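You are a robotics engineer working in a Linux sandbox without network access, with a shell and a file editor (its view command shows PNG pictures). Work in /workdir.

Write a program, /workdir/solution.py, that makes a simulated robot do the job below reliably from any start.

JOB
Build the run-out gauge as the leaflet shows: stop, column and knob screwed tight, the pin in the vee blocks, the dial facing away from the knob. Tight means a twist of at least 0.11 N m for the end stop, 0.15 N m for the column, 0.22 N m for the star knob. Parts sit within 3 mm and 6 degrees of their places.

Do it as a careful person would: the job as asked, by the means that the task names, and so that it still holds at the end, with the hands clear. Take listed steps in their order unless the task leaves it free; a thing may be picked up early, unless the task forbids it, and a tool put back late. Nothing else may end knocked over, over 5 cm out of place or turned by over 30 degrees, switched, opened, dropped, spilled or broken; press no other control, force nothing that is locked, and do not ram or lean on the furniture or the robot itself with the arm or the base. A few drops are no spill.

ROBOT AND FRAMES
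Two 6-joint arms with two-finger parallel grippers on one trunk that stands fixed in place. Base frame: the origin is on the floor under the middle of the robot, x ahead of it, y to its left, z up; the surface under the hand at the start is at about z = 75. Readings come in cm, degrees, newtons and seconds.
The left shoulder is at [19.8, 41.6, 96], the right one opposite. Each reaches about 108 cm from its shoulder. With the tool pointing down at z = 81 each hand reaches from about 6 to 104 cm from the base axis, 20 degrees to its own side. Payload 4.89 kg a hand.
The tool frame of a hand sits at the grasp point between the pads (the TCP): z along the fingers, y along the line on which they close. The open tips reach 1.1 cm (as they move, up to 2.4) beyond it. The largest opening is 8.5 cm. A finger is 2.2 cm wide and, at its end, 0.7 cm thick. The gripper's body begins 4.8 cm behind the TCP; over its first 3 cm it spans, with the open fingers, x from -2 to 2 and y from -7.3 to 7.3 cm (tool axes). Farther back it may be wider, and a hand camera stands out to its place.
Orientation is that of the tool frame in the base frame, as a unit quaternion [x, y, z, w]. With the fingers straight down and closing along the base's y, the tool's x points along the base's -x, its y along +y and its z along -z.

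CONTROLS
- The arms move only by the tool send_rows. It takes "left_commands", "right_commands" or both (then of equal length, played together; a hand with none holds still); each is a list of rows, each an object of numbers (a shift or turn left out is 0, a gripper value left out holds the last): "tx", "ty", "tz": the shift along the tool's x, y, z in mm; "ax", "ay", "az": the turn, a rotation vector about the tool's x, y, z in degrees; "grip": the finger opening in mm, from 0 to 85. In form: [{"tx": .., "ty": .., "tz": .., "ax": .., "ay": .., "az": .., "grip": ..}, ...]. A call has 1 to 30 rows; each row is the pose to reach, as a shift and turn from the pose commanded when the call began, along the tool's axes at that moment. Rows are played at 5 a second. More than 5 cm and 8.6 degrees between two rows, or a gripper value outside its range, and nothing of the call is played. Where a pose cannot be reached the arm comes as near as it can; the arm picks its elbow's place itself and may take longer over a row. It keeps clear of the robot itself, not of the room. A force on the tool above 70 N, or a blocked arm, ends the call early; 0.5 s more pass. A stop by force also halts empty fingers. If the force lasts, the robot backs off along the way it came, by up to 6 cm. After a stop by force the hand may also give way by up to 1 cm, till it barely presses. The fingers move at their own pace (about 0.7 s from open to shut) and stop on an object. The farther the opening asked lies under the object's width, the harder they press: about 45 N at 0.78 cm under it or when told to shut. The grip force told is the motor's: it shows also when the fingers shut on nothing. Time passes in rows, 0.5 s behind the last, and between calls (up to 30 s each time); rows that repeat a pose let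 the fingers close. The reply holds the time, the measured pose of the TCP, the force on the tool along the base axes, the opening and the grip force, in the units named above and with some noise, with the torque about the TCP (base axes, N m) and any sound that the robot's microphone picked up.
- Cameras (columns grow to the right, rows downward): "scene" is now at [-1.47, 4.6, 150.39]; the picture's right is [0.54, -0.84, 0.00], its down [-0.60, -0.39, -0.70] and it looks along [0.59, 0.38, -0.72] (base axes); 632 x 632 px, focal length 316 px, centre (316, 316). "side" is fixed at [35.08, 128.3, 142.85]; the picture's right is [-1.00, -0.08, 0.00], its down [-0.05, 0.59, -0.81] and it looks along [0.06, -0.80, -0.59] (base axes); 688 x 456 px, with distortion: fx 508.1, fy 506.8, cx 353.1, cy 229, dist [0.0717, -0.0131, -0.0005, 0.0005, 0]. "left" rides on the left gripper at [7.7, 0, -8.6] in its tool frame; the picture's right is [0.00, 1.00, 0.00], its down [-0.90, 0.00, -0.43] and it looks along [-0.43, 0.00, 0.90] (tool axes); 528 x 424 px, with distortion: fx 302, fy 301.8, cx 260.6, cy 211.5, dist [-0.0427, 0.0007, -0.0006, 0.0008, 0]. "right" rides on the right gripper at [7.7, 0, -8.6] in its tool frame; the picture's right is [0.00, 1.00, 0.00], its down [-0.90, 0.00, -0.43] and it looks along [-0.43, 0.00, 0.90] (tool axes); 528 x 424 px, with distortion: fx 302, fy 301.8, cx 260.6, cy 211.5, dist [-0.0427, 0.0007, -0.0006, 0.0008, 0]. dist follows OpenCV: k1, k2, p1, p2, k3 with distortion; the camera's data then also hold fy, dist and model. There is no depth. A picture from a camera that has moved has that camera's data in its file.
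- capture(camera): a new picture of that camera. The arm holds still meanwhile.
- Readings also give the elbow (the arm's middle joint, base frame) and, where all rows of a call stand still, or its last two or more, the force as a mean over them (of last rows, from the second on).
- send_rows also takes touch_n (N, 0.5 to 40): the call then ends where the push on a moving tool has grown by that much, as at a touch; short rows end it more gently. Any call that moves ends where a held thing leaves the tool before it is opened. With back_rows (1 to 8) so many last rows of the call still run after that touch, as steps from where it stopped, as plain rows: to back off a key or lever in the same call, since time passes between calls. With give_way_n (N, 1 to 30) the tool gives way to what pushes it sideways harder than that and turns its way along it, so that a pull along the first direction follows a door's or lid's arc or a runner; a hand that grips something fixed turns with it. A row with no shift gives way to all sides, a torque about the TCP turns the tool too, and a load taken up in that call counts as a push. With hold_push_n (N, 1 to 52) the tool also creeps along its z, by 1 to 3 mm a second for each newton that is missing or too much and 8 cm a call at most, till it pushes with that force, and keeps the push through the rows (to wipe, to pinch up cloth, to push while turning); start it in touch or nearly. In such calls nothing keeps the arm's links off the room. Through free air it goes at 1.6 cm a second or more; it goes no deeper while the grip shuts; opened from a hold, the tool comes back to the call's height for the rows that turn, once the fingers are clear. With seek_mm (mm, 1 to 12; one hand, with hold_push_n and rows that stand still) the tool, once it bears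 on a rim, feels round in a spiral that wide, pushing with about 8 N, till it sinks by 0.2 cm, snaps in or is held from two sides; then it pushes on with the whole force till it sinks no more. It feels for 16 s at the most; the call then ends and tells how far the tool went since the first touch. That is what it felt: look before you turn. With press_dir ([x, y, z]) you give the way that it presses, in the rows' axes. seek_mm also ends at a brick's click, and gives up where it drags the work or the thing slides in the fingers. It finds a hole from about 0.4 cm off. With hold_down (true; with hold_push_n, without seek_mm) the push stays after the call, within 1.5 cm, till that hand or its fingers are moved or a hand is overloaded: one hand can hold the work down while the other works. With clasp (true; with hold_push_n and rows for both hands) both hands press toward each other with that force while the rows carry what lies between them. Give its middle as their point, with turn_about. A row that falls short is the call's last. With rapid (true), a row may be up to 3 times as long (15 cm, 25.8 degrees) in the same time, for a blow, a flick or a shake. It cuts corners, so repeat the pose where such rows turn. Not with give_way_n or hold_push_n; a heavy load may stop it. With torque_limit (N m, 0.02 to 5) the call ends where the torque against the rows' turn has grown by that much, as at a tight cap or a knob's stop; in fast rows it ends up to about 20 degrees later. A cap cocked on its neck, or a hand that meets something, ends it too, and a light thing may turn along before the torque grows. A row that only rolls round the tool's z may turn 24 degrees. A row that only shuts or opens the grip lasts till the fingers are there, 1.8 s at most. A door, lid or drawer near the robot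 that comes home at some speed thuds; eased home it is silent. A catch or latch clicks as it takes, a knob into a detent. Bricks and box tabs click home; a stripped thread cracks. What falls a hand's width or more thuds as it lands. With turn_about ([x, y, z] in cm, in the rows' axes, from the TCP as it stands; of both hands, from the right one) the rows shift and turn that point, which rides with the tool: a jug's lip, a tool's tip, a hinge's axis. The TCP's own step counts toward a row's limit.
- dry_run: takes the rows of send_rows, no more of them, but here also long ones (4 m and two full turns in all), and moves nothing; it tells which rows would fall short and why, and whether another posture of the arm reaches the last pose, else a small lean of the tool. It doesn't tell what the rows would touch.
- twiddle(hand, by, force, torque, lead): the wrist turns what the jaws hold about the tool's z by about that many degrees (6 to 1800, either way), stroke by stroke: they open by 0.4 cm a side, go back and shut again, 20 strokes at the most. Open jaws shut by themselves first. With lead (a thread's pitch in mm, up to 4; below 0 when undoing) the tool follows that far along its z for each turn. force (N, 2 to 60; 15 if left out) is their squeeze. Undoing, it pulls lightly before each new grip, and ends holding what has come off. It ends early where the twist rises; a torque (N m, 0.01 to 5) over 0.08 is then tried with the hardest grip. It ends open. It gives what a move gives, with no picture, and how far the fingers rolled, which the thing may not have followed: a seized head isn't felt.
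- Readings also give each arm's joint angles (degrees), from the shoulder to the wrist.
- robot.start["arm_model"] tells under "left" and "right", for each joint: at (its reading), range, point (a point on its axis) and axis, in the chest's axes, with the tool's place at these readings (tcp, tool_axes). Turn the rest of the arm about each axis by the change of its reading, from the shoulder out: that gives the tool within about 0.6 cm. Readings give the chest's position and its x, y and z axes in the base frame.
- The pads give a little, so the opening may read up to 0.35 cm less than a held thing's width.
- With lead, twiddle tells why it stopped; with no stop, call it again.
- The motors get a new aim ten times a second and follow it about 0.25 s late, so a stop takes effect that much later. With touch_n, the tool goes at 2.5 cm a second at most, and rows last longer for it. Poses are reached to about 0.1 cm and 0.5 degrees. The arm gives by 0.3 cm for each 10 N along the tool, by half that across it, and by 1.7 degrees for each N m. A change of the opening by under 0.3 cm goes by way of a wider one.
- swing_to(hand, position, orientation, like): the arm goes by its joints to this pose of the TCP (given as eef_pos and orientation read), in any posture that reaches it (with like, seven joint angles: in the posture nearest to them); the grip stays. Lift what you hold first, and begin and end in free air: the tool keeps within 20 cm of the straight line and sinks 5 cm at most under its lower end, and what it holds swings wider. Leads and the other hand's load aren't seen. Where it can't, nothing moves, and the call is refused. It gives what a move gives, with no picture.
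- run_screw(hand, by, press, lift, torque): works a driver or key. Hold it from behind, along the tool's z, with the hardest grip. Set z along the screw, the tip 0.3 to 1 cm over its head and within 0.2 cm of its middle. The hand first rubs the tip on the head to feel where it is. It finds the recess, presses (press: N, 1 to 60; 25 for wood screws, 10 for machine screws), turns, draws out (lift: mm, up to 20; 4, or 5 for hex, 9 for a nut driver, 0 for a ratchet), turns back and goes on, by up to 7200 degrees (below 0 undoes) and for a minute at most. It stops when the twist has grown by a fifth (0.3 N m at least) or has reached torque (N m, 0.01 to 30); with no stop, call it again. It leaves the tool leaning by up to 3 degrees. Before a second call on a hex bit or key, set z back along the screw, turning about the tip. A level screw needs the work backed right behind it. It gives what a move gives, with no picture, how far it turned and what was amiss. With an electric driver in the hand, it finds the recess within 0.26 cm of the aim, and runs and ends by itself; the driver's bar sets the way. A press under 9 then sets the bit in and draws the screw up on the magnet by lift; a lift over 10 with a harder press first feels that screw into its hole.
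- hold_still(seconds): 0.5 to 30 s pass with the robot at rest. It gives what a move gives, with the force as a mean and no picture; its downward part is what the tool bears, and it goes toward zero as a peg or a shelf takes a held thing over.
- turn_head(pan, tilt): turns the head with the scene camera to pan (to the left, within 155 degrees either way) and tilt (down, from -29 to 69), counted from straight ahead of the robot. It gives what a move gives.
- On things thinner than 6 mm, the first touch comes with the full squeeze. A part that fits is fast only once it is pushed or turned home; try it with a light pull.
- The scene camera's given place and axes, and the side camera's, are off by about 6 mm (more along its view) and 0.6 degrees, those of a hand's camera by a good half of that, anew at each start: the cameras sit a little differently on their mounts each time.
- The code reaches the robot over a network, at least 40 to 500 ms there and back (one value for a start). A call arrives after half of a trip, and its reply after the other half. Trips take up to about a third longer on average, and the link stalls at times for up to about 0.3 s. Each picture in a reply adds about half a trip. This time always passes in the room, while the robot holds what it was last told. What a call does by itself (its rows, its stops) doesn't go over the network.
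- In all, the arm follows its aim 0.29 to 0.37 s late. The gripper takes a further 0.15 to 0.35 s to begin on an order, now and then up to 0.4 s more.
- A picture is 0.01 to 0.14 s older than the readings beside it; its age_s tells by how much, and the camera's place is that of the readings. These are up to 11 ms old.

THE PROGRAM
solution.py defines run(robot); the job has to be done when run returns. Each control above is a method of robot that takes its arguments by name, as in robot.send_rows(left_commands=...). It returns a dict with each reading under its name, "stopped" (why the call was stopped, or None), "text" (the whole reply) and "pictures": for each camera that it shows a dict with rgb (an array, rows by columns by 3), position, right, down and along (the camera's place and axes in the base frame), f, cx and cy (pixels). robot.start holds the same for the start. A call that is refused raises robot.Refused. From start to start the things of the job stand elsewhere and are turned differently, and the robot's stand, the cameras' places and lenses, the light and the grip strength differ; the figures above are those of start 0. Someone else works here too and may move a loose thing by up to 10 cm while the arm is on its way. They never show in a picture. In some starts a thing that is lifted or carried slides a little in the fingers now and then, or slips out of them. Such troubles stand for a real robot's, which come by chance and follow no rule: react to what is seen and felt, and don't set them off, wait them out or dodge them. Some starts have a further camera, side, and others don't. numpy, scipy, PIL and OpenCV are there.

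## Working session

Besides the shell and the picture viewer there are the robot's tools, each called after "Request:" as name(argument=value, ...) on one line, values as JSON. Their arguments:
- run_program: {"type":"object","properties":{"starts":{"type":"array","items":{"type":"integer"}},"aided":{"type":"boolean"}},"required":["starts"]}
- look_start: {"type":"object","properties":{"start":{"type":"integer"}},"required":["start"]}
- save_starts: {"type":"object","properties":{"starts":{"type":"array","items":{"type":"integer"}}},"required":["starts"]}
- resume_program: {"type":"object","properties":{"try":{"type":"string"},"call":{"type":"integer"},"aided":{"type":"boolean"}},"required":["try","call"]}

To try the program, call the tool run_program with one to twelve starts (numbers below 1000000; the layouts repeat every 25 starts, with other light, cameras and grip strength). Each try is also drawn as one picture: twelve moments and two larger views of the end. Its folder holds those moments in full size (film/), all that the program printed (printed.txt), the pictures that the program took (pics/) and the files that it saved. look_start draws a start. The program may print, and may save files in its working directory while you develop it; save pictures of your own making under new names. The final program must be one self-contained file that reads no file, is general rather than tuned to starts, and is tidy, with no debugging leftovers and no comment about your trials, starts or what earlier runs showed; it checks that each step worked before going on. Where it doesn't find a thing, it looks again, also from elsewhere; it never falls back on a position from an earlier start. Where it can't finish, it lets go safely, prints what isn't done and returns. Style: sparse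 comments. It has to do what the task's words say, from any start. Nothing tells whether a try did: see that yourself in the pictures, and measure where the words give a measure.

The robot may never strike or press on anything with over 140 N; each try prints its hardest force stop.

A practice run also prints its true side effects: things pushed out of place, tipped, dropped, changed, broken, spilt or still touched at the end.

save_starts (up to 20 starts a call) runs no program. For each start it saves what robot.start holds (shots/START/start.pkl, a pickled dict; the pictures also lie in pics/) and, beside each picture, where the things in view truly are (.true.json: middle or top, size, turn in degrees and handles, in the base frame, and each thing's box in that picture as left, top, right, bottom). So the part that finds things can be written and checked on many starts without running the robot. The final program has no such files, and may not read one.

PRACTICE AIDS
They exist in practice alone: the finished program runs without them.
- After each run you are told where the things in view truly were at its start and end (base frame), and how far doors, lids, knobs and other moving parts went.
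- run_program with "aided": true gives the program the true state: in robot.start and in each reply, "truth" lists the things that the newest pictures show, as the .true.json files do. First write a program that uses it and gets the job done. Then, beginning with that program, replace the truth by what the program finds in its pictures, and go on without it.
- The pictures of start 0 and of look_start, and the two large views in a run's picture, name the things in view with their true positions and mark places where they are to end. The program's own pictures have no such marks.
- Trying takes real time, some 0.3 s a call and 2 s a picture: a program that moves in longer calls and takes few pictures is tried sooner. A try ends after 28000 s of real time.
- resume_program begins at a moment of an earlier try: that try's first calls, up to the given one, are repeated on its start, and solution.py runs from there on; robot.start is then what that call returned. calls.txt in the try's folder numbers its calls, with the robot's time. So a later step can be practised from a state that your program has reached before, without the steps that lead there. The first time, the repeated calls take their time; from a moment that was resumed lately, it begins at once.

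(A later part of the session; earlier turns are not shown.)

```bash
cd /workdir && sed -n 1,115p src/p2_vision.py; cat dev/ed.py dev/lib.py dev/t_plan.py dev/end.py
```

```text
# ---------------------------------------------------------------- seeing

BINS = 8


class Shape(Solid):
    """A solid with the edges that a camera can see: outlines, creases and marks (loop, normal of its face)."""

    def __init__(self, pieces, marks=(), pitch=.2, painted=None):
        super().__init__(pieces)
        edges = [(a, b, n, n, True) for loop, n in marks for a, b in zip(loop, np.roll(loop, -1, 0))]
        marked = len(edges)
        for hull in self.hulls:
            normals = hull.equations[:, :3]
            for i, (triangle, neighbours) in enumerate(zip(hull.simplices, hull.neighbors)):
                for k, j in enumerate(neighbours):
                    bend = normals[i] @ normals[j]
                    if j > i and bend < .9999:
                        edges.append((*hull.points[np.delete(triangle, k)], normals[i], normals[j], bend < .55))
        rows = []
        for k, (a, b, n1, n2, sharp) in enumerate(edges):
            length = norm(b - a)
            n = max(1, round(length / pitch))
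            rows += [np.r_[a + (b - a) * (i + .5) / n, (b - a) / length, n1, n2, sharp, k < marked, length / n / pitch]
                     for i in range(n)]
        rows = np.array(rows)
        self.points, self.tangents, self.face1, self.face2 = np.split(rows[:, :12], 4, 1)
        self.sharp, self.marked = rows[:, 12] > 0, rows[:, 13] > 0
        self.weights = np.minimum(rows[:, 14], 1.5) * np.where(self.marked, 1.5, 1)
        self.cloud = self.surface(.4 if self.radius < 8 else .6 if self.radius < 15 else 1.2)
        inner = np.vstack([p.mean(0) + .65 * (Solid([p]).surface(self.radius / 6) - p.mean(0)) for p in painted or pieces])
        self.inner = inner[np.random.default_rng(0).permutation(len(inner))[:24]]
        self.seen_from = {}

    def edges(self, eye):
        sight = eye - self.points
        front1, front2 = (self.face1 * sight).sum(1) > 0, (self.face2 * sight).sum(1) > 0
        i = np.flatnonzero((front1 ^ front2) | (self.sharp & front1))
        return i[~self.hides(self.points[i], eye)]

    def shares(self, i, eye):
        """The weights of edge samples, the less the more they are foreshortened."""
        return self.weights[i] * norm(np.cross(self.tangents[i], unit(eye - self.points[i])), axis=1)

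    def sketch(self, eye, count=64):
        """An even sample of the edges and points just outside the outline, kept for like lines of sight."""
        key = tuple(np.round(unit(eye - self.centre) * 9))
        if key not in self.seen_from:
            i = self.edges(eye)
            total = np.cumsum(self.shares(i, eye))
            i = i[np.searchsorted(total, (np.arange(count) + .5) / count * total[-1])]
            sight, out = unit(self.points[i] - eye), self.face1[i] + self.face2[i]
            beside = self.points[i] + .6 * unit(out - sight * (out * sight).sum(1, keepdims=True))
            self.seen_from[key] = i, beside[~self.hides(beside + 30 * sight, eye, -.2)][::2]
        return self.seen_from[key]


def printed(brightness, window=np.ones((15, 15))):
    paper, ink = cv2.dilate(brightness, window), cv2.erode(brightness, window)
    return ramp(paper, -.1, .15) * ramp(paper - ink, .15, .35)


TINTS = {
    'table': lambda r, g, b: ramp(np.hypot(r - g, b - g), .09, .05) * ramp(g, -1.1, -.8),
    'green': lambda r, g, b: (.6 + .4 * ramp(g - b, .02, .05)) * ramp(g - r, -.05, -.01),
    'print': lambda r, g, b: printed(g) * ramp(g, -.4, 0),
    'wood': lambda r, g, b: ramp(r - b, .25, .5) * ramp(r - g, .1, .2),
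    'yellow': lambda r, g, b: ramp(g - b - 1.2 * (r - g), .1, .3) * ramp(r - g, 0, .1),
    'blue': lambda r, g, b: ramp(b - r, .2, .6),
    'red': lambda r, g, b: ramp(r - g, .4, .8),
    'black': lambda r, g, b: ramp(np.maximum(r, b), -.15, -.55),
    'steel': lambda r, g, b: ramp(abs(r - b), .6, .4) * ramp(g, -1.3, -.9),
}


class View:
    """A picture freed of lens distortion. Colours are taken relative to the table's."""

    def __init__(self, picture, tool=None, gap=None, mount=np.eye(4), links=()):
        self.picture, self.tool, self.gap = picture, tool, gap
        self.K = np.array([[picture['f'], 0, picture['cx'] - .5],
                           [0, picture.get('fy', picture['f']), picture['cy'] - .5], [0, 0, 1]])
        self.height, self.width = picture['rgb'].shape[:2]
        maps = cv2.initUndistortRectifyMap(self.K, np.array(picture.get('dist', np.zeros(5)), float), None, self.K,
                                           (self.width, self.height), cv2.CV_32FC1)
        rgb = cv2.remap(picture['rgb'].astype(np.float32), *maps, cv2.INTER_CUBIC, borderMode=cv2.BORDER_REPLICATE)
        self.rgb = cv2.GaussianBlur(rgb, (0, 0), .7).clip(0, 255)
        self.given = frame(picture['position'], np.c_[picture['right'], picture['down'], picture['along']])
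        self.remount(mount)
        self.free = np.zeros((self.height, self.width), np.uint8)
        self.free[3:-3, 3:-3] = 1
        if tool is not None:
            self.free[-14:] = 0
            for piece in finger_pieces(gap):
                piece[:, 2] = np.maximum(piece[:, 2], -8)
                outline = cv2.convexHull(self.project(apply(tool, piece)).clip(-900, 1500).astype(np.int32))
                cv2.fillConvexPoly(self.free, outline, 0)
                cv2.polylines(self.free, [outline], True, 0, 16 if (mount == np.eye(4)).all() else 3)
        for point in links:
            depth = (point - self.eye) @ self.pose[:3, 2]
            if depth > .6 * norm(point - self.eye):
                centre = self.project(point).clip(-3000, 3000).astype(int).tolist()
                cv2.circle(self.free, centre, int(8 * self.K[0, 0] * norm(point - self.eye) / depth ** 2), 0, -1)
        self.table = np.median(self.rgb[self.free > 0], axis=0)
        self.cache = {}

    def remount(self, mount):
        self.pose = self.given @ mount
        self.eye, self.matrix = self.pose[:3, 3], self.pose[:3, :3] @ self.K.T

    def project(self, points):
        h = (points - self.eye) @ self.matrix
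        return h[..., :2] / np.maximum(h[..., 2:], .5)
def sub(path, old, new):
    s=open(path).read(); assert s.count(old)==1,(path,old,s.count(old)); open(path,'w').write(s.replace(old,new))
def between(path,a,b,new):
    s=open(path).read(); i=s.index(a); j=s.index(b,i) if b else len(s); open(path,'w').write(s[:i]+new+s[j:])
G,K,V,P,H,B,F,T=['/workdir/src/'+n+'.py' for n in 'p0_geometry p1_kinematics p2_vision p3_parts p4_hand p5_bench p6_finder p7_fitter'.split()]
import glob,pickle,time,sys,json
sys.path[:0]=['/workdir','/workdir/dev']
for _p in sorted(glob.glob('/workdir/src/p*.py')): exec(compile(open(_p).read(),_p,'exec'))
from tools_truth import truth
from vw import sheet
np.set_printoptions(suppress=True,precision=2,linewidth=160)
def lv(f,mount=np.eye(4)):
    d=pickle.load(open(f,'rb'))
    if d[0]['rgb'].ndim<3: d[0]['rgb']=cv2.imdecode(d[0]['rgb'],1)
    v=View(*d[:3],d[3] if len(d)>3 else mount)
    if len(d)>4: v.things,v.truth,v.table,v.side,v.held,v.edges=d[4:10]
    return v
def bench_at(v):
    class R: start={}
    f=Fitter(R); f.edges=v.edges
    for t,(n,P,fit_) in zip([f.base,f.holder,f.leaflet]+f.parts,v.things): t.pose=P; t.fitted=fit_
    return f
def overlay(v,items,scale=2,crop=None,flip=True):
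    im=cv2.resize(v.rgb.astype(np.uint8),None,fx=scale,fy=scale,interpolation=cv2.INTER_CUBIC); D=v.depths([]); A=[]
    for shape,T in items:
        i,uv,n=v.outline(shape,T,D); A.append(uv)
        for p in (uv+.5)*scale-.5: cv2.circle(im,(int(round(p[0])),int(round(p[1]))),1 if scale>3 else 0,(255,0,255),-1)
    if crop and len(np.vstack(A)):
        A=np.vstack(A); lo=np.maximum((A.min(0)-crop)*scale,0).astype(int); hi=((A.max(0)+crop)*scale).astype(int); im=im[lo[1]:hi[1],lo[0]:hi[0]]
    return np.ascontiguousarray(im[::-1,::-1]) if flip and v.tool is not None else im
def tpose(t):
    T=slide(*t['centre'][:2],t['yaw'],t['foot_top_z'][0])
    if t['name']=='dial indicator': T=T@frame([0,1.65,0])
    if t['name']=='setting pin': T=T@frame([0,0,.6],rot(X,90))
    return T
def yaw(T): return heading(T[:3,0])
exec(open('/workdir/dev/lib.py').read())
class R: start={}
class FH(Hand):
    pose=None; gap=8.5
for s in map(int,sys.argv[1:]):
    TL=truth(s)
    for x in glob.glob(f'runs/*_start{s}/truth.pkl'):
        for t in pickle.load(open(x,'rb')):
            if not any(o['name']==t['name'] and norm(np.subtract(o['centre'],t['centre']))<1 for o in TL): TL.append(t)
    if not any(t['name']=='leaflet' for t in TL): print(s,'no leaflet'); continue
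    f=Fitter(R); t0=time.time(); f.hands=[FH(f.rig,h) for h in SIDES]
    for h in f.hands: h.pose=MIRROR[h.side]@PARKED@MIRROR[h.side]; h.parked=True; h.calibrated=True
    for th,n in ((f.base,'gauge base'),(f.holder,'parts holder'),(f.leaflet,'leaflet')): th.pose=[tpose(t) for t in TL if t['name']==n][0]
    L=f.leaflet.pose; f.edges=[(-L[:3,1],-L[:3,1]@L[:3,3]+50),(L[:3,0],L[:3,0]@L[:3,3]+43)]
    for t in TL:
        p=next((p for p in f.parts if p.name==t['name'] and p.pose is None),None)
        if p: p.pose=slide(*t['centre'][:2],t['yaw']+90,75)@p.rests[0]@np.eye(4) if False else tpose(t)
        if p and p.shape is PIN: p.pose=p.pose@spin(90)
    f.patch=Delaunay([t.pose[:2,3] for t in f.known()]); out=[]; h=f.hands_for(apply(L,[0,-30,0]))[0]
    def trav(h,T,op=None):
        w=f.way(h,T,op)
        if w is None: return False
        for o in f.hands:
            if o is not h and not o.parked:
                P=MIRROR[o.side]@PARKED@MIRROR[o.side]
                if f.way(o,P) is None: out.append('NOPARK')
                o.pose=P; o.parked=True
        h.pose=T; h.parked=False
        if op: h.gap=op
        return True
    f.travel=trav; f.look=lambda h:True
    keep=[(t,t.pose) for t in f.known(f.leaflet)]
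    for t,_ in keep: t.pose=None
    for k,(x,y) in enumerate(SURVEY):
        if not f.look_at(h,apply(L,[x,y,0]),38,yaw=heading(L[:3,1])-x/2*(y>-30),lean=8): out.append('NOVIEW%d'%k)
    for t,P in keep: t.pose=P
    for k,(y,turn,el) in enumerate(ROUND_THE_BASE):
        B=f.base.pose
        if not f.look_at(h,apply(B,[0,y,DECK]),20,yaw=heading(B[:3,3]-h.root)+turn,elevation=el,of=f.base): out.append('NOCAL%d'%k)
    tilt=lambda T:round(angle_between(T[:3,2],-Z))
    for p in f.parts:
        n=p.name.split()[0 if p.name[:2] in('th','ve','di') else -1]
        if p.pose is None: p.pose=f.seat_of(p); continue
        for k in range(3):
            try: plan,seat=f.choose(p)
            except Trouble as e:
                out.append(n+':NOPLAN')
                if p.shape is DIAL and k==0:
                    pl,mv=f.plan_stroke(p,PLUNGER,lambda pick:[(0,[frame(k*unit(pick[:3,2]*[-1,-1,0])) for k in range(9)])] if pick[2,2]>-.97 else [])
                    out.append('pull %s %d %s room %.2f'%(pl.hand.side,tilt(pl.pick),apply(inv(L),pl.target[:3,3]),clearance(pl.hand.side,pl.pick,1.8,f.cloud(p)))); p.pose=pl.target; p.pose[2,3]=75; continue
                p.pose=f.seat_of(p); break
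            h=plan.hand; G=inv(plan.pick)@p.pose; tool=plan.target@inv(G)
            if not trav(h,stand_off(p,plan.pick),plan.grip.width+SPARE): out.append(n+':NOWAY1')
            h.pose=raised(plan.pick,6.5 if p.shape is ROD else 2); h.part,h.grasp,h.gap=p,G,plan.grip.width
            if not trav(h,raised(tool,(p.entry if seat else 0)+2.3)): out.append(n+':NOWAY2')
            h.part=None; p.pose=plan.target; h.pose=stand_off(p,tool)
            gi=[i for i,g in enumerate(p.grips) if g is plan.grip][0]
            if tilt(plan.pick) or tilt(tool) or not seat or gi: out.append('%s:%s%s g%d %d>%d'%(n,h.side[0],'' if seat else ' RELAY',gi,tilt(plan.pick),tilt(tool))+(' turn%d'%turn_between(plan.target,f.seat_of(p)) if p.shape is DIAL and seat else ''))
            if seat: break
    print(s,' | '.join(out),'%.0fs'%(time.time()-t0),flush=True)
# offsets of the parts from their seats, from the truth of the last views
exec(open('/workdir/dev/lib.py').read())
for d in sorted(glob.glob(f'/workdir/runs/{sys.argv[1]}_start*')):
    fs=sorted(glob.glob(d+'/v*.pkl'))[-4:]; TL={}
    for x in fs:
        for t in pickle.load(open(x,'rb'))[5] or []:
            k=t['name']
            if k in TL and norm(np.subtract(TL[k]['centre'],t['centre']))>2 and 'vee' in k: k+='2'
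            TL[k]=t
    if 'gauge base' not in TL: continue
    v=lv(fs[-1]); B=v.things[0][1]; Bt=tpose(TL['gauge base']); out=['base err %s %.1f'%((Bt[:2,3]-B[:2,3]),wrap(yaw(Bt)-yaw(B)))]
    for k,t in TL.items():
        if k in('gauge base','leaflet','parts holder'): continue
        p=apply(inv(B),t['centre'])
        if norm(p[:2])<10: out.append('%s %.2f %.2f %.1f y%.0f t%.0f'%(k.split()[-1],*p,wrap(t['yaw']-yaw(B)),t['tilt']))
    print(d[-10:],' | '.join(out))
```

View /workdir/start0/pics/000_scene.png

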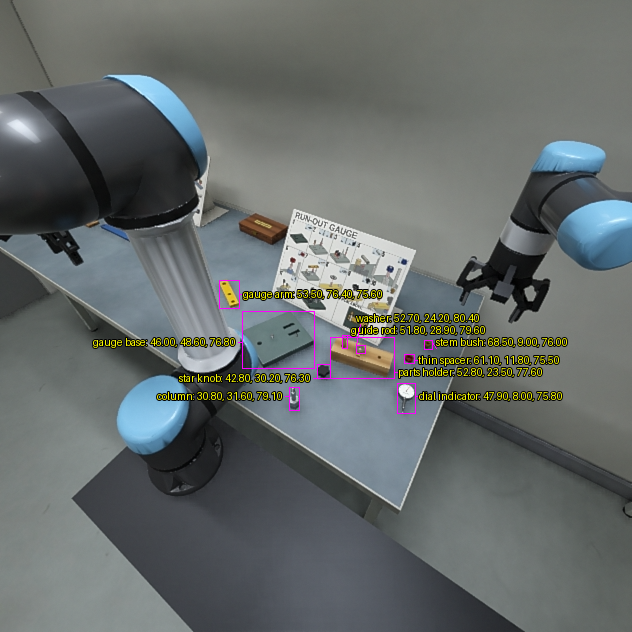

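```bash
cd /workdir && for d in runs/015_start9 runs/015_start17 runs/015_start21; do echo == $d; grep ">>>" $d/log.txt | cut -c1-150 | head -40; done
```

```text
== runs/015_start9
 134    488 >>> The end stop is in place.
 158    660 >>> The column is in place.
 180    716 >>> The guide rod is in place.
 205    780 >>> The vee block is in place.
 223    831 >>> The vee block is in place.
 248    893 >>> The setting pin is in place.
 270    956 >>> The thick spacer is in place.
 296   1023 >>> The thin spacer is in place.
 317   1083 >>> With the gauge arm: the grasp failed.
 320   1087 >>> With the gauge arm: it is no longer where it was.
 349   1175 >>> The gauge arm is in place.
 372   1237 >>> The washer is in place.
 397   1478 >>> The star knob is in place.
 418   1531 >>> With the stem bush: it did not stay where it was put.
 433   1566 >>> With the stem bush: it cannot be reached.
 433   1566 >>> With the stem bush: it cannot be reached.
 433   1566 >>> With the stem bush: it cannot be reached.
 433   1566 >>> With the stem bush: it cannot be reached.
 433   1566 >>> With the stem bush: it cannot be reached.
 433   1566 >>> With the stem bush: it cannot be reached.
 433   1566 >>> With the stem bush: it cannot be reached.
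 433   1566 >>> With the stem bush: it cannot be reached.
 433   1566 >>> With the stem bush: it cannot be reached.
 433   1566 >>> Stopped: the stem bush could not be fitted.
 435   1607 >>> Not done: stem bush, dial indicator
== runs/015_start17
  89    354 >>> The end stop is in place.
 113    522 >>> The column is in place.
 134    576 >>> The guide rod is in place.
 186    716 >>> The vee block is in place.
 206    770 >>> The vee block is in place.
 224    816 >>> The setting pin is in place.
 247    876 >>> The thick spacer is in place.
 273    947 >>> The thin spacer is in place.
 321   1080 >>> The gauge arm is in place.
 342   1137 >>> The washer is in place.
 367   1370 >>> The star knob is in place.
 388   1423 >>> The stem bush is in place.
 604   2024 >>> Stopped: the dial indicator could not be fitted.
 606   2036 >>> Not done: dial indicator
== runs/015_start21
 141    513 >>> The end stop is in place.
 165    687 >>> The column is in place.
 186    744 >>> The guide rod is in place.
 211    824 >>> The vee block is in place.
 234    888 >>> The vee block is in place.
 258    951 >>> The setting pin is in place.
 281   1022 >>> The thick spacer is in place.
 305   1112 >>> The thin spacer is in place.
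 317   1143 >>> With the gauge arm: it cannot be reached.
 317   1143 >>> With the gauge arm: it cannot be reached.
 317   1143 >>> With the gauge arm: it cannot be reached.
 317   1143 >>> With the gauge arm: it cannot be reached.
 317   1143 >>> With the gauge arm: it cannot be reached.
 317   1143 >>> With the gauge arm: it cannot be reached.
 317   1143 >>> With the gauge arm: it cannot be reached.
 317   1143 >>> With the gauge arm: it cannot be reached.
 317   1143 >>> With the gauge arm: it cannot be reached.
 317   1143 >>> With the gauge arm: it cannot be reached.
 317   1143 >>> Stopped: the gauge arm could not be fitted.
 319   1166 >>> Not done: gauge arm, washer, star knob, stem bush, dial indicator
```

```bash
cd /workdir && awk '/==== PART stem bush/{f=1} f' runs/015_start17/log.txt | cut -c1-260 | head -90
```

```text
 367   1370 ==== PART stem bush (64.35 -18.72 75.00 y-0.1 t0.0) seat (72.80 5.35 83.02 y-147.4 t0.0) cpu 203
 367   1370   plan left grip 0 tilt 0 (64.35 -18.72 78.67 y149.9 t180.0) seat (72.80 5.35 83.02 y17.6 t0.0)
 370   1378   view 69 left (64.27 -18.71 85.74 y149.7 t179.6)
 370   1378   nearby stem bush r 1.2 score 0.71 0.71 (64.35 -18.72 75.00 y-0.1 t0.0) -> (64.47 -18.71 75.00 y1.8 t0.0) TRUE c[64.4, -18.6, 76.0] z[75.0, 77.0] y-39 t0 d[ 0.07 -0.11  0.  ]
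 370   1378   plan left grip 0 tilt 0 (64.47 -18.71 78.67 y151.8 t180.0) seat (72.80 5.35 83.02 y17.6 t0.0)
 372   1386     send_rows {'touch_n': 8} |  | pos [64.57, -18.78, 79.15] F [-0.1, 0.1, -0.5] M [-0.01, 0.02, 0.01] gap 3.6
 374   1390   took stem bush gap 2.11 F [-0.4 -0.4  0.5] grip 34.0
 378   1399   view 70 left (72.77 5.29 90.23 y167.5 t179.9)
 378   1399   load [0. 0. 0.] turn 0.0 gap 2.11 score 0.39 TRUE c[72.7, 5.3, 87.5] z[86.5, 88.5] y-26 t0 d[ 0.06 -0.    0.04]
 378   1399   base score 0.53 exposure 0.52 True
 383   1411     send_rows {'touch_n': 3.5} | row 8 (left): TOUCH | pos [73.02, 5.39, 87.75] F [0.9, -0.7, -0.1] M [-0.04, -0.01, -0.02] gap 2.11
 383   1411   lowered (73.02 5.39 84.06 y17.5 t0.3) over goal 1.39
 384   1416     send_rows {'hold_push_n': 8, 'seek_mm': 4, 'press_dir': [-0.0, 0.0, 1.0]} | row 3 (left): it sank and bears again, or is held from two sides | pos [73.08, 5.32, 86.63] F [-0.5, -0.6, 0.5] M [0.0, 0.03, -0.01] gap 2.11
 384   1416       TEXT the left tool went since the first touch: [0.06, -0.09, -1.1]
 384   1416   inserted (73.10 5.31 82.94 y17.6 t0.4) seat (72.93 5.46 83.02 y-147.4 t0.0)
 388   1423   view 71 left (72.99 5.42 93.61 y167.6 t179.6)
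 388   1423   confirm stem bush [71] score 0.69 (73.10 5.31 83.02 y17.6 t0.0) -> (73.03 5.25 83.02 y18.6 t0.0) TRUE c[73.0, 5.4, 84.0] z[83.0, 85.0] y-26 t0 d[ 0.03 -0.15  0.02]
 388   1423 >>> The stem bush is in place.
 388   1423 ==== PART dial indicator (54.26 -5.13 75.00 y136.3 t0.0) seat (73.53 4.63 87.42 y-147.4 t90.0) cpu 206
 388   1423   plan left grip 0 tilt 45 (53.73 -5.69 77.47 y46.3 t135.0) seat (73.53 4.63 87.42 y-147.4 t90.0)
 391   1432   view 72 left (50.37 -9.30 82.34 y46.3 t134.8)
 391   1432   nearby dial indicator r 1.2 score 0.49 0.49 (54.26 -5.13 75.00 y136.3 t0.0) -> (54.28 -5.15 75.00 y138.9 t0.0) TRUE c[55.4, -3.8, 75.8] z[75.0, 76.6] y138 t90 d[-1.12 -1.35  0.  ]
 391   1432   plan left grip 0 tilt 45 (53.77 -5.73 77.47 y48.9 t135.0) seat (73.53 4.63 87.42 y-147.4 t90.0)
 393   1441     send_rows {'touch_n': 8} |  | pos [53.56, -6.01, 77.79] F [0.1, -0.8, -0.1] M [-0.04, 0.0, 0.01] gap 5.84
 395   1446   took dial indicator gap 4.36 F [-0.2 -0.5 -0.2] grip 33.3
 399   1456   view 73 left (72.25 6.75 94.37 y122.6 t135.5)
 399   1456   load [0. 0. 0.] turn 0.0 gap 4.36 score 0.41 TRUE c[73.2, 5.3, 91.8] z[87.3, 96.4] y-147 t1 d[-0.02 -0.    1.77]
 399   1456   base score 0.34 exposure 0.44 True
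 405   1472     send_rows {'touch_n': 3.5} | row 18 (left): TOUCH | pos [72.15, 6.69, 90.5] F [-0.3, 0.9, -0.4] M [0.02, 0.06, 0.03] gap 4.36
 405   1472   lowered (73.50 4.56 89.70 y-147.5 t89.6) over goal 2.65
 406   1492     send_rows {'hold_push_n': 8, 'seek_mm': 4, 'press_dir': [0.7, 0.0, 0.71]} |  | pos [71.41, 6.35, 88.15] F [1.2, 2.4, 7.6] M [-0.02, -0.09, 0.0] gap 4.36
 406   1492       TEXT the left tool went since the first touch: [-0.74, -0.34, -0.12]
 406   1492   inserted (72.78 4.21 87.38 y-147.5 t90.4) seat (73.51 4.57 87.42 y-147.4 t90.0)
 410   1501   view 74 left (68.70 10.37 94.48 y122.4 t135.4)
 410   1501   nearby dial indicator r 0.5 score 0.49 0.49 (72.78 4.21 87.42 y-147.4 t90.0) -> (73.00 4.08 87.42 y-147.0 t90.0) TRUE c[72.4, 4.9, 85.7] z[81.2, 90.3] y-147 t0 d[ 0.17 -0.15  1.72]
 410   1501   plan left grip 0 tilt 0 (72.57 4.75 88.95 y123.0 t180.0) seat (73.51 4.57 87.42 y-147.4 t90.0)
 413   1508   view 75 left (72.60 4.82 95.98 y122.9 t179.7)
 413   1508   nearby dial indicator r 1.2 score 0.55 0.55 (73.00 4.08 87.42 y-147.0 t90.0) -> (72.94 4.12 87.42 y-147.1 t90.0) TRUE c[72.4, 4.9, 85.7] z[81.2, 90.3] y-147 t0 d[ 0.11 -0.1   1.72]
 413   1508   plan left grip 0 tilt 0 (72.51 4.80 88.95 y122.9 t180.0) seat (73.51 4.57 87.42 y-147.4 t90.0)
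 415   1516     send_rows {'touch_n': 8} |  | pos [72.61, 4.79, 89.47] F [0.5, -0.4, -0.1] M [-0.02, 0.05, 0.04] gap 5.85
 419   1525   took dial indicator gap 4.42 F [-0.3  0.1  0.8] grip 33.8
 423   1533   view 76 left (72.99 5.27 95.12 y122.9 t179.9)
 423   1533   load [0. 0. 0.] turn 0.0 gap 4.42 score 0.51 TRUE c[72.9, 5.4, 91.9] z[87.3, 96.4] y-147 t0 d[ 0.1  -0.15  1.66]
 423   1533   base score 0.15 exposure 0.36 True
 425   1540     send_rows {'touch_n': 3.5} | row 7 (left): TOUCH | pos [73.02, 5.2, 92.76] F [-0.4, -0.5, 0.3] M [-0.03, 0.02, 0.01] gap 4.42
 425   1540   lowered (73.46 4.51 91.20 y-147.6 t90.0) over goal 4.13
 426   1550     send_rows {'hold_push_n': 8, 'seek_mm': 4, 'press_dir': [0.0, -0.0, 1.0]} | row 3 (left): it sank and bears again, or is held from two sides | pos [72.63, 4.93, 88.96] F [0.3, -0.7, 1.0] M [0.01, 0.02, -0.02] gap 4.35
 426   1550       TEXT the left tool went since the first touch: [-0.41, -0.28, -3.79]
 426   1550   inserted (73.05 4.24 87.39 y-147.4 t89.3) seat (73.47 4.52 87.42 y-147.4 t90.0)
 430   1558   view 77 left (72.71 4.93 95.94 y122.5 t179.2)
 430   1558   nearby dial indicator r 0.5 score 0.55 0.55 (73.05 4.24 87.42 y-147.4 t90.0) -> (73.01 4.25 87.42 y-147.5 t90.0) TRUE c[72.5, 5.0, 85.7] z[81.2, 90.3] y-148 t0 d[ 0.09 -0.07  1.72]
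 430   1558   plan left grip 0 tilt 0 (72.59 4.93 88.95 y122.5 t180.0) seat (73.47 4.52 87.42 y-147.4 t90.0)
 433   1564   view 78 left (72.62 4.91 95.97 y122.5 t179.8)
 433   1564   nearby dial indicator r 1.2 score 0.55 0.55 (73.01 4.25 87.42 y-147.5 t90.0) -> (73.04 4.24 87.42 y-147.5 t90.0) TRUE c[72.5, 5.0, 85.7] z[81.2, 90.3] y-148 t0 d[ 0.11 -0.09  1.72]
 433   1564   plan left grip 0 tilt 0 (72.61 4.91 88.95 y122.5 t180.0) seat (73.47 4.52 87.42 y-147.4 t90.0)
 435   1573     send_rows {'touch_n': 8} |  | pos [72.58, 4.94, 89.44] F [0.1, -0.5, 0.2] M [0.04, 0.0, 0.02] gap 5.83
 440   1584   took dial indicator gap 4.38 F [-0.8  0.1  0.7] grip 33.3
 444   1591   view 79 left (73.05 5.17 94.97 y122.4 t179.6)
 444   1591   load [0. 0. 0.] turn 0.0 gap 4.38 score 0.57 TRUE c[73.0, 5.3, 91.7] z[87.2, 96.3] y-148 t0 d[ 0.05 -0.12  1.75]
 444   1591   base score 0.12 exposure 0.36 True
 447   1600     send_rows {'touch_n': 3.5} | row 7 (left): TOUCH | pos [73.06, 5.12, 92.74] F [-0.6, -0.2, -0.1] M [-0.02, -0.01, -0.03] gap 4.38
 447   1600   lowered (73.49 4.45 91.22 y-147.5 t90.0) over goal 4.15
 448   1609     send_rows {'hold_push_n': 8, 'seek_mm': 4, 'press_dir': [0.01, -0.0, 1.0]} | row 3 (left): it sank and bears again, or is held from two sides | pos [72.67, 4.88, 88.97] F [-0.6, 0.3, 1.1] M [0.03, -0.02, -0.01] gap 4.38
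 448   1609       TEXT the left tool went since the first touch: [-0.39, -0.24, -3.76]
 448   1609   inserted (73.08 4.22 87.44 y-147.1 t89.4) seat (73.49 4.50 87.42 y-147.4 t90.0)
 452   1617   view 80 left (72.76 4.91 95.96 y122.8 t179.4)
 452   1617   nearby dial indicator r 0.5 score 0.56 0.56 (73.08 4.22 87.42 y-147.4 t90.0) -> (73.03 4.26 87.42 y-147.1 t90.0) TRUE c[72.5, 5.0, 85.7] z[81.2, 90.3] y-147 t0 d[ 0.09 -0.07  1.72]
 452   1617   plan left grip 0 tilt 0 (72.59 4.93 88.95 y122.9 t180.0) seat (73.49 4.50 87.42 y-147.4 t90.0)
 455   1623   view 81 left (72.56 4.93 95.94 y122.8 t179.9)
 455   1623   nearby dial indicator r 1.2 score 0.59 0.59 (73.03 4.26 87.42 y-147.1 t90.0) -> (73.01 4.24 87.42 y-147.2 t90.0) TRUE c[72.5, 5.0, 85.7] z[81.2, 90.3] y-147 t0 d[ 0.07 -0.09  1.72]
 455   1623   plan left grip 0 tilt 0 (72.57 4.91 88.95 y122.8 t180.0) seat (73.49 4.50 87.42 y-147.4 t90.0)
 457   1631     send_rows {'touch_n': 8} |  | pos [72.7, 4.91, 89.49] F [0.2, 0.3, 0.6] M [0.0, -0.01, 0.01] gap 5.85
 461   1640   took dial indicator gap 4.34 F [ 0.2 -1.1  0.9] grip 34.2
 465   1647   view 82 left (73.08 5.20 95.03 y122.3 t179.9)
 465   1647   load [0. 0. 0.] turn 0.0 gap 4.34 score 0.52 TRUE c[73.0, 5.3, 91.8] z[87.3, 96.4] y-148 t0 d[ 0.09 -0.12  1.72]
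 465   1647   base score 0.16 exposure 0.36 True
 467   1654     send_rows {'touch_n': 3.5} | row 7 (left): TOUCH | pos [73.06, 5.2, 92.69] F [-0.2, -0.1, -0.8] M [0.02, -0.07, 0.02] gap 4.34
 467   1654   lowered (73.50 4.51 91.18 y-147.2 t90.1) over goal 4.11
 468   1664     send_rows {'hold_push_n': 8, 'seek_mm': 4, 'press_dir': [0.0, 0.0, 1.0]} | row 3 (left): it sank and bears again, or is held from two sides | pos [72.63, 4.92, 88.92] F [0.3, -0.1, 0.7] M [0.01, -0.01, 0.03] gap 4.34
 468   1664       TEXT the left tool went since the first touch: [-0.43, -0.24, -3.78]
 468   1664   inserted (73.04 4.23 87.40 y-147.2 t89.5) seat (73.50 4.51 87.42 y-147.4 t90.0)
 472   1671   view 83 left (72.75 4.93 95.86 y122.8 t178.8)
 472   1671   nearby dial indicator r 0.5 score 0.57 0.57 (73.04 4.23 87.42 y-147.4 t90.0) -> (72.99 4.25 87.42 y-147.1 t90.0) TRUE c[72.5, 5.0, 85.7] z[81.2, 90.3] y-147 t0 d[ 0.06 -0.08  1.72]
 472   1671   plan left grip 0 tilt 0 (72.56 4.92 88.95 y122.9 t180.0) seat (73.50 4.51 87.42 y-147.4 t90.0)
 475   1677   view 84 left (72.60 4.92 95.99 y122.8 t179.7)
 475   1677   nearby dial indicator r 1.2 score 0.55 0.55 (72.99 4.25 87.42 y-147.1 t90.0) -> (73.02 4.22 87.42 y-147.2 t90.0) TRUE c[72.5, 5.0, 85.7] z[81.2, 90.3] y-147 t0 d[ 0.09 -0.11  1.72]
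 475   1677   plan left grip 0 tilt 0 (72.59 4.89 88.95 y122.8 t180.0) seat (73.50 4.51 87.42 y-147.4 t90.0)
 477   1685     send_rows {'touch_n': 8} |  | pos [72.58, 4.86, 89.53] F [1.0, -0.6, -0.7] M [0.0, -0.04, -0.01] gap 5.84
 480   1692   took dial indicator gap 4.37 F [-0.3  0.5  0.3] grip 33.4
 484   1700   view 85 left (73.08 5.17 95.02 y122.8 t179.8)
```

```bash
cd /workdir && awk '/==== PART column/{f=1} f' runs/016_start0/log.txt | cut -c1-250 | head -30; echo; grep -h "  load " runs/01[0-6]_start*/log.txt | awk '{print}' | grep -v "load \[0. 0. 0.\]" | cut -c1-200 | head -40; echo; grep -h "lowered" runs/01[2-6]_start*/log.txt | awk '{print $NF}' | sort -n | awk '{a[NR]=$1} END{for(i=1;i<=NR;i++) printf "%s ", a[i]; print ""}'
```

```text
  79    155 ==== PART column (30.80 31.60 75.00 y17.2 t0.0) seat (44.45 49.28 77.58 y64.8 t0.0) cpu 47
  79    155   plan left grip 0 tilt 15 (30.88 31.59 79.19 y167.2 t165.0) seat (44.45 49.28 77.58 y49.8 t0.0)
  82    167   view 25 left (32.80 31.18 87.83 y166.8 t165.2)
  82    167   nearby column r 1.2 score 0.34 0.34 (30.80 31.60 75.00 y17.2 t0.0) -> (31.15 31.46 75.00 y67.5 t0.0) TRUE c[30.8, 31.6, 79.1] z[75.0, 83.3] y16 t0 d[ 0.35 -0.14  0.05]
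  82    167   plan left grip 0 tilt 15 (31.22 31.43 79.19 y157.5 t165.0) seat (44.45 49.28 77.58 y109.8 t0.0)
  84    173     send_rows {'touch_n': 8} |  | pos [31.27, 31.35, 79.74] F [-0.5, 0.1, 0.0] M [-0.02, -0.01, 0.01] gap 3.77
  86    176   took column gap 2.38 F [ 0.   0.3 -0.2] grip 44.9
  90    182   view 26 left (44.44 49.35 85.19 y-160.2 t165.3)
  90    182   load [-0.22  0.    1.08] turn 1.5 gap 2.38 score 0.28 TRUE c[44.0, 49.2, 85.2] z[81.0, 89.3] y50 t0 d[ 0.35  0.11 -1.12]
  90    182   base score 0.52 exposure 0.48 True
  96    192     send_rows {'touch_n': 3.5} |  | pos [44.52, 49.24, 83.0] F [-0.5, -0.2, -1.4] M [0.01, -0.02, 0.0] gap 2.38
  96    192   lowered (44.47 49.21 77.73 y109.7 t0.2) over goal 0.00
  96    192   inserted (44.47 49.21 77.73 y109.7 t0.2) seat (44.45 49.28 77.58 y64.8 t0.0)
 100    197   view 27 left (46.08 49.76 90.85 y-160.1 t166.6)
 100    197   confirm column [27] score 0.03 (44.47 49.21 78.08 y109.8 t0.0) -> None TRUE c[39.8, 45.9, 78.7] z[76.9, 80.5] y-75 t90 d[4.67 3.31 3.53]
 100    197 >>> With the column: it did not stay where it was put.
 103    201   view 28 left (43.60 48.26 91.83 y-129.3 t177.5)
 106    206   view 29 left (43.41 49.79 91.83 y150.5 t177.9)
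 106    206   sweep column [28, 29] 0.26 (40.81 46.12 78.70 y-164.6 t90.0)
 106    206   over_seat column 0.02 (44.31 49.22 78.78 y-71.3 t0.0)
 106    206   inspect column [44.47 49.21 78.08] True (40.81 46.12 78.70 y-164.6 t90.0)
 106    206   plan left grip 1 tilt 30 (46.23 47.61 80.75 y-164.6 t150.0) seat (44.45 49.28 77.58 y-85.2 t0.0)
 109    212   view 30 left (49.60 48.56 86.74 y-164.7 t150.2)
 109    212   nearby column r 1.2 score 0.35 0.35 (40.81 46.12 78.70 y-164.6 t90.0) -> (40.76 46.12 78.70 y-164.8 t90.0) TRUE c[39.8, 45.9, 78.7] z[76.9, 80.5] y-75 t90 d[4.96 1.31 0.  ]
 109    212   plan left grip 1 tilt 30 (46.18 47.60 80.75 y-164.8 t150.0) seat (44.45 49.28 77.58 y-85.2 t0.0)
 111    217     send_rows {'touch_n': 8} |  | pos [46.34, 47.61, 81.19] F [-0.1, 0.2, -0.8] M [0.0, 0.03, 0.02] gap 2.55
 118    227 >>> With the column: the grasp failed.
 118    227   plan left grip 1 tilt 30 (46.18 47.60 80.75 y-164.8 t150.0) seat (44.45 49.28 77.58 y-85.2 t0.0)
 121    230   view 31 left (49.51 48.51 86.82 y-165.1 t150.0)
 121    230   nearby column r 1.2 score 0.35 0.35 (40.76 46.12 78.70 y-164.8 t90.0) -> (40.78 46.11 78.70 y-164.6 t90.0) TRUE c[39.8, 45.9, 78.7] z[76.9, 80.5] y-75 t90 d[4.98 1.31 0.  ]

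  72    212   load [-0.04  0.   -0.22] turn 0.0 gap 2.01 score 0.28 TRUE c[77.9, 4.1, 83.0] z[80.9, 85.1] y-81 t1 d[0.03 0.03 0.2 ]
 147    370   load [-0.02  0.   -0.16] turn 0.4 gap 2.00 score 0.22 TRUE c[77.5, 4.5, 83.4] z[81.1, 85.6] y53 t171 d[ 0.42 -0.2  -0.26]
 158    403   load [-0.06  0.   -0.16] turn 0.3 gap 2.00 score 0.22 TRUE c[77.5, 4.4, 83.2] z[80.9, 85.4] y53 t171 d[ 0.4  -0.17 -0.1 ]
 230    607   load [-0.02  0.   -0.08] turn 0.0 gap 2.02 score 0.21 TRUE c[78.0, 4.2, 83.0] z[80.9, 85.2] y112 t180 d[-0.11 -0.    0.07]
 237    639   load [-0.22  0.    0.21] turn 0.1 gap 2.02 score 0.47 TRUE c[52.9, 15.0, 77.9] z[76.5, 79.3] y60 t89 d[ 0.01 -0.04 -0.2 ]
 254    671   load [-0.03  0.   -0.08] turn 0.2 gap 2.00 score 0.40 TRUE c[77.9, 4.1, 82.8] z[80.7, 85.0] y97 t177 d[-0.09  0.05  0.19]
 276    735   load [-0.04  0.   -0.05] turn 0.2 gap 2.00 score 0.38 TRUE c[78.0, 4.2, 83.0] z[80.8, 85.1] y96 t178 d[-0.02 -0.01  0.07]
 286    770   load [-0.21  0.    0.19] turn 0.1 gap 1.93 score 0.42 TRUE c[52.8, 15.0, 77.9] z[76.5, 79.3] y59 t88 d[ 0.07 -0.06 -0.26]
 311    831   load [-0.03  0.   -0.09] turn 0.1 gap 2.01 score 0.39 TRUE c[78.0, 4.3, 83.0] z[80.9, 85.2] y97 t178 d[-0.03  0.02  0.07]
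 322    863   load [-0.04  0.   -0.09] turn 0.2 gap 2.01 score 0.50 TRUE c[78.1, 4.2, 83.0] z[80.8, 85.1] y97 t178 d[-0.03  0.07  0.04]
 333    899   load [-0.25  0.    0.02] turn 0.5 gap 1.97 score 0.45 TRUE c[52.8, 14.9, 77.9] z[76.4, 79.4] y58 t87 d[ 0.14 -0.08 -0.13]
 376    998   load [-0.04  0.   -0.09] turn 0.1 gap 2.01 score 0.33 TRUE c[78.0, 4.2, 83.1] z[80.9, 85.2] y96 t179 d[-0.   -0.01  0.02]
 385   1032   load [-0.05  0.   -0.1 ] turn 0.2 gap 1.96 score 0.63 TRUE c[52.8, 14.7, 78.0] z[76.6, 79.5] y60 t88 d[ 0.13 -0.    0.09]
 414   1097   load [-0.03  0.   -0.07] turn 0.2 gap 2.04 score 0.43 TRUE c[78.0, 4.2, 83.2] z[81.0, 85.3] y98 t179 d[-0.01  0.03 -0.05]
 422   1125   load [-0.03  0.   -0.12] turn 0.2 gap 1.94 score 0.30 TRUE c[78.0, 4.2, 83.0] z[80.9, 85.2] y97 t178 d[-0.01 -0.01  0.07]
 154    358   load [0.13 0.   0.15] turn 0.9 gap 1.85 score 0.57 TRUE c[52.7, 8.0, 82.9] z[80.8, 85.0] y-21 t180 d[0.09 0.   0.  ]
 122    329   load [-0.06  0.   -0.23] turn 0.6 gap 2.02 score 0.25 TRUE c[77.9, 4.0, 82.9] z[80.8, 85.0] y-80 t0 d[0.01 0.03 0.24]
  94    240   load [0.01 0.   0.12] turn 0.3 gap 1.99 score 0.43 TRUE c[35.1, 50.3, 83.1] z[81.0, 85.2] y130 t0 d[ 0.   -0.03 -0.15]
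 100    235   load [-0.06  0.   -0.13] turn 0.4 gap 1.99 score 0.37 TRUE c[52.9, 8.1, 83.2] z[81.1, 85.3] y112 t1 d[-0.09 -0.09  0.11]
  90    227   load [-0.06  0.   -0.15] turn 0.1 gap 2.00 score 0.45 TRUE c[48.8, 43.4, 83.2] z[81.1, 85.3] y42 t1 d[-0.03 -0.07  0.18]
 308   1037   load [-0.06  0.    0.05] turn 0.5 gap 2.96 score 0.76 TRUE c[45.5, 48.9, 88.8] z[88.1, 89.4] y65 t0 d[ 0.11 -0.08 -0.09]
 156    606   load [0.03 0.   0.11] turn 0.1 gap 3.62 score 0.34 TRUE c[36.0, 38.0, 82.0] z[79.9, 84.1] y65 t0 d[-0.01  0.02 -0.11]
 164    450   load [-0.06  0.   -0.21] turn 0.5 gap 2.02 score 0.26 TRUE c[78.1, 4.1, 82.8] z[80.7, 84.9] y-82 t1 d[-0.05  0.    0.21]
 207    665   load [-0.05  0.   -0.13] turn 0.0 gap 2.39 score 0.33 TRUE c[73.5, 10.0, 84.9] z[80.8, 89.1] y-40 t0 d[ 0.03 -0.    0.16]
 262    916   load [-0.04  0.   -0.14] turn 0.7 gap 1.20 score 0.36 TRUE c[69.7, 11.9, 83.7] z[79.5, 88.0] y-101 t0 d[ 0.01 -0.04  0.19]
 356   1182   load [-0.05  0.   -0.15] turn 0.3 gap 2.46 score 0.36 TRUE c[73.5, 10.2, 88.8] z[88.0, 89.5] y81 t0 d[ 0.02 -0.03  0.12]
 379   1245   load [-0.05  0.   -0.17] turn 0.4 gap 2.49 score 0.40 TRUE c[73.5, 9.9, 88.6] z[88.1, 89.1] y-97 t0 d[0.05 0.03 0.09]
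 405   1319   load [-0.12  0.    0.09] turn 0.5 gap 3.00 score 0.61 TRUE c[74.5, 9.5, 88.4] z[87.8, 89.0] y64 t0 d[ 0.06 -0.07 -0.08]
 584   1864   load [-0.03  0.   -0.14] turn 0.2 gap 3.52 score 0.52 TRUE c[73.6, 10.0, 89.6] z[88.2, 90.9] y-40 t0 d[-0.04 -0.05  0.05]
 609   2092   load [-0.03  0.   -0.12] turn 0.6 gap 2.18 score 0.44 TRUE c[79.4, 7.2, 87.3] z[86.3, 88.4] y22 t1 d[ 0.01 -0.04  0.14]
 274    973   load [-0.04  0.   -0.08] turn 0.4 gap 2.40 score 0.41 TRUE c[76.1, -2.9, 88.6] z[88.1, 89.1] y-21 t0 d[-0.03 -0.01  0.02]
 342   1181   load [-0.04  0.   -0.07] turn 0.8 gap 2.47 score 0.61 TRUE c[76.1, -3.0, 88.5] z[88.3, 88.7] y-100 t1 d[ 0.02 -0.03  0.07]
 262    885   load [-0.03  0.   -0.08] turn 0.5 gap 2.41 score 0.54 TRUE c[41.4, 46.1, 89.0] z[88.3, 89.7] y96 t1 d[-0.02 -0.04  0.02]
 393   1395   load [-0.03  0.   -0.09] turn 0.7 gap 2.17 score 0.59 TRUE c[34.8, 47.0, 87.6] z[86.6, 88.6] y-41 t0 d[-0.04 -0.03  0.09]
 105    265   load [-0.04  0.   -0.14] turn 0.4 gap 2.03 score 0.52 TRUE c[69.8, -3.4, 83.3] z[81.2, 85.4] y177 t1 d[0.03 0.05 0.12]
  78    220   load [-0.06  0.   -0.14] turn 0.4 gap 2.01 score 0.40 TRUE c[75.8, 7.0, 83.3] z[81.2, 85.4] y-50 t0 d[ 0.02 -0.05  0.13]
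 300   1022   load [-0.01  0.    0.24] turn 0.4 gap 2.98 score 0.61 TRUE c[75.9, 0.5, 88.6] z[88.0, 89.3] y-147 t0 d[-0.02  0.13 -0.25]
 107    312   load [-0.14  0.    0.08] turn 0.4 gap 1.99 score 0.36 TRUE c[72.6, -5.3, 83.1] z[81.0, 85.2] y-14 t1 d[ 0.02 -0.01 -0.13]
 259    923   load [-0.04  0.    0.17] turn 0.7 gap 2.49 score 0.43 TRUE c[70.0, 1.7, 88.8] z[88.1, 89.5] y145 t0 d[ 0.15 -0.01 -0.15]
 340   1146   load [-0.11  0.    0.27] turn 0.8 gap 2.98 score 0.23 TRUE c[74.2, -2.2, 88.6] z[88.0, 89.2] y-134 t0 d[-3.28  3.04 -0.26]

-0.01 0.00 0.05 0.08 0.16 0.16 0.17 0.17 0.17 0.19 0.20 0.21 0.22 0.23 0.23 0.23 0.23 0.23 0.23 0.24 0.24 0.24 0.24 0.25 0.25 0.25 0.26 0.26 0.26 0.26 0.27 0.27 0.28 0.28 0.28 0.29 0.29 0.29 0.29 0.30 0.30 0.30 0.31 0.31 0.32 0.32 0.32 0.33 0.33 0.33 0.34 0.34 0.34 0.34 0.34 0.35 0.35 0.35 0.35 0.35 0.35 0.36 0.36 0.36 0.36 0.36 0.36 0.36 0.37 0.37 0.37 0.37 0.37 0.37 0.38 0.42 0.46 0.47 0.48 0.53 0.54 0.56 0.56 0.58 0.61 0.62 0.63 0.67 0.71 0.71 0.72 0.72 0.75 0.75 0.76 0.77 0.79 0.80 0.80 0.82 0.84 0.85 0.88 0.89 0.89 0.89 0.89 0.89 0.90 0.90 0.90 0.91 0.91 0.91 0.91 0.91 0.91 0.93 0.93 0.93 0.93 0.93 0.93 0.93 0.93 0.94 0.94 0.95 0.95 0.96 0.96 0.96 0.97 0.97 0.98 0.98 0.98 0.99 0.99 1.00 1.00 1.01 1.01 1.01 1.01 1.01 1.02 1.03 1.03 1.03 1.06 1.07 1.08 1.09 1.09 1.09 1.10 1.10 1.10 1.10 1.11 1.11 1.12 1.13 1.14 1.14 1.16 1.16 1.16 1.18 1.18 1.19 1.20 1.21 1.23 1.24 1.24 1.25 1.26 1.26 1.28 1.28 1.30 1.32 1.32 1.33 1.34 1.36 1.37 1.39 1.44 1.53 1.66 1.72 1.73 1.88 2.10 2.11 2.14 2.14 2.16 2.22 2.38 2.39 2.49 2.65 3.04 3.26 3.27 3.27 3.50 3.54 3.64 3.66 3.69 3.95 4.10 4.10 4.11 4.12 4.12 4.13 4.13 4.15 4.15 
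```

```bash
cd /workdir && for r in runs/01[2-6]_start*/log.txt; do awk '/==== PART/{p=$5" "$6} /  load /{for(i=1;i<=NF;i++) if($i=="score") print p, $(i+1)}' $r; done | sed 's/ ([-0-9.]*//' | sort | awk '{k=$1" "(NF>2?$2:""); s[k]=s[k]" "$NF} END{for(k in s) print k":"s[k]}'
```

```text
thin spacer: 0.38 0.39 0.40 0.41 0.43 0.44 0.45 0.52 0.53
guide rod: 0.10 0.28 0.31 0.36 0.37 0.39 0.40 0.43 0.45
column : 0.04 0.09 0.13 0.15 0.17 0.27 0.28 0.30 0.31 0.33 0.34 0.37 0.38 0.38 0.40 0.40 0.41 0.43 0.45
thick spacer: 0.29 0.32 0.36 0.38 0.41 0.43 0.43 0.54 0.59
washer : 0.34 0.40 0.46 0.47 0.53 0.54 0.61 0.63
setting pin: 0.04 0.08 0.09 0.09 0.10 0.16 0.19 0.24 0.26
stem bush: 0.22 0.39 0.39 0.44 0.44 0.49 0.59 0.60
star knob: 0.14 0.31 0.35 0.41 0.42 0.42 0.45 0.52
end stop: 0.00 0.06 0.06 0.12 0.17 0.19 0.19 0.20 0.20 0.21 0.22 0.22 0.22 0.22 0.25 0.25 0.25 0.25 0.26 0.27 0.27 0.27 0.28 0.28 0.28 0.29 0.29 0.30 0.31 0.31 0.31 0.32 0.32 0.33 0.33 0.33 0.34 0.34 0.34 0.35 0.35 0.36 0.36 0.36 0.36 0.36 0.37 0.37 0.37 0.37 0.38 0.38 0.38 0.38 0.38 0.38 0.38 0.39 0.39 0.39 0.39 0.40 0.40 0.40 0.40 0.40 0.41 0.42 0.42 0.42 0.42 0.42 0.43 0.43 0.43 0.43 0.43 0.43 0.43 0.43 0.45 0.45 0.47 0.48 0.48 0.48 0.49 0.50 0.50 0.52 0.53 0.54 0.56 0.57 0.63
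dial indicator: 0.01 0.02 0.02 0.04 0.06 0.07 0.08 0.17 0.24 0.41 0.47 0.50 0.51 0.51 0.52 0.53 0.54 0.55 0.55 0.56 0.57
gauge arm: 0.23 0.25 0.32 0.36 0.42 0.44 0.55 0.60 0.61 0.61 0.61 0.62 0.62 0.66 0.76
vee block: 0.07 0.08 0.09 0.14 0.15 0.16 0.19 0.20 0.22 0.24 0.26 0.28 0.29 0.29 0.31 0.32 0.34 0.37
```

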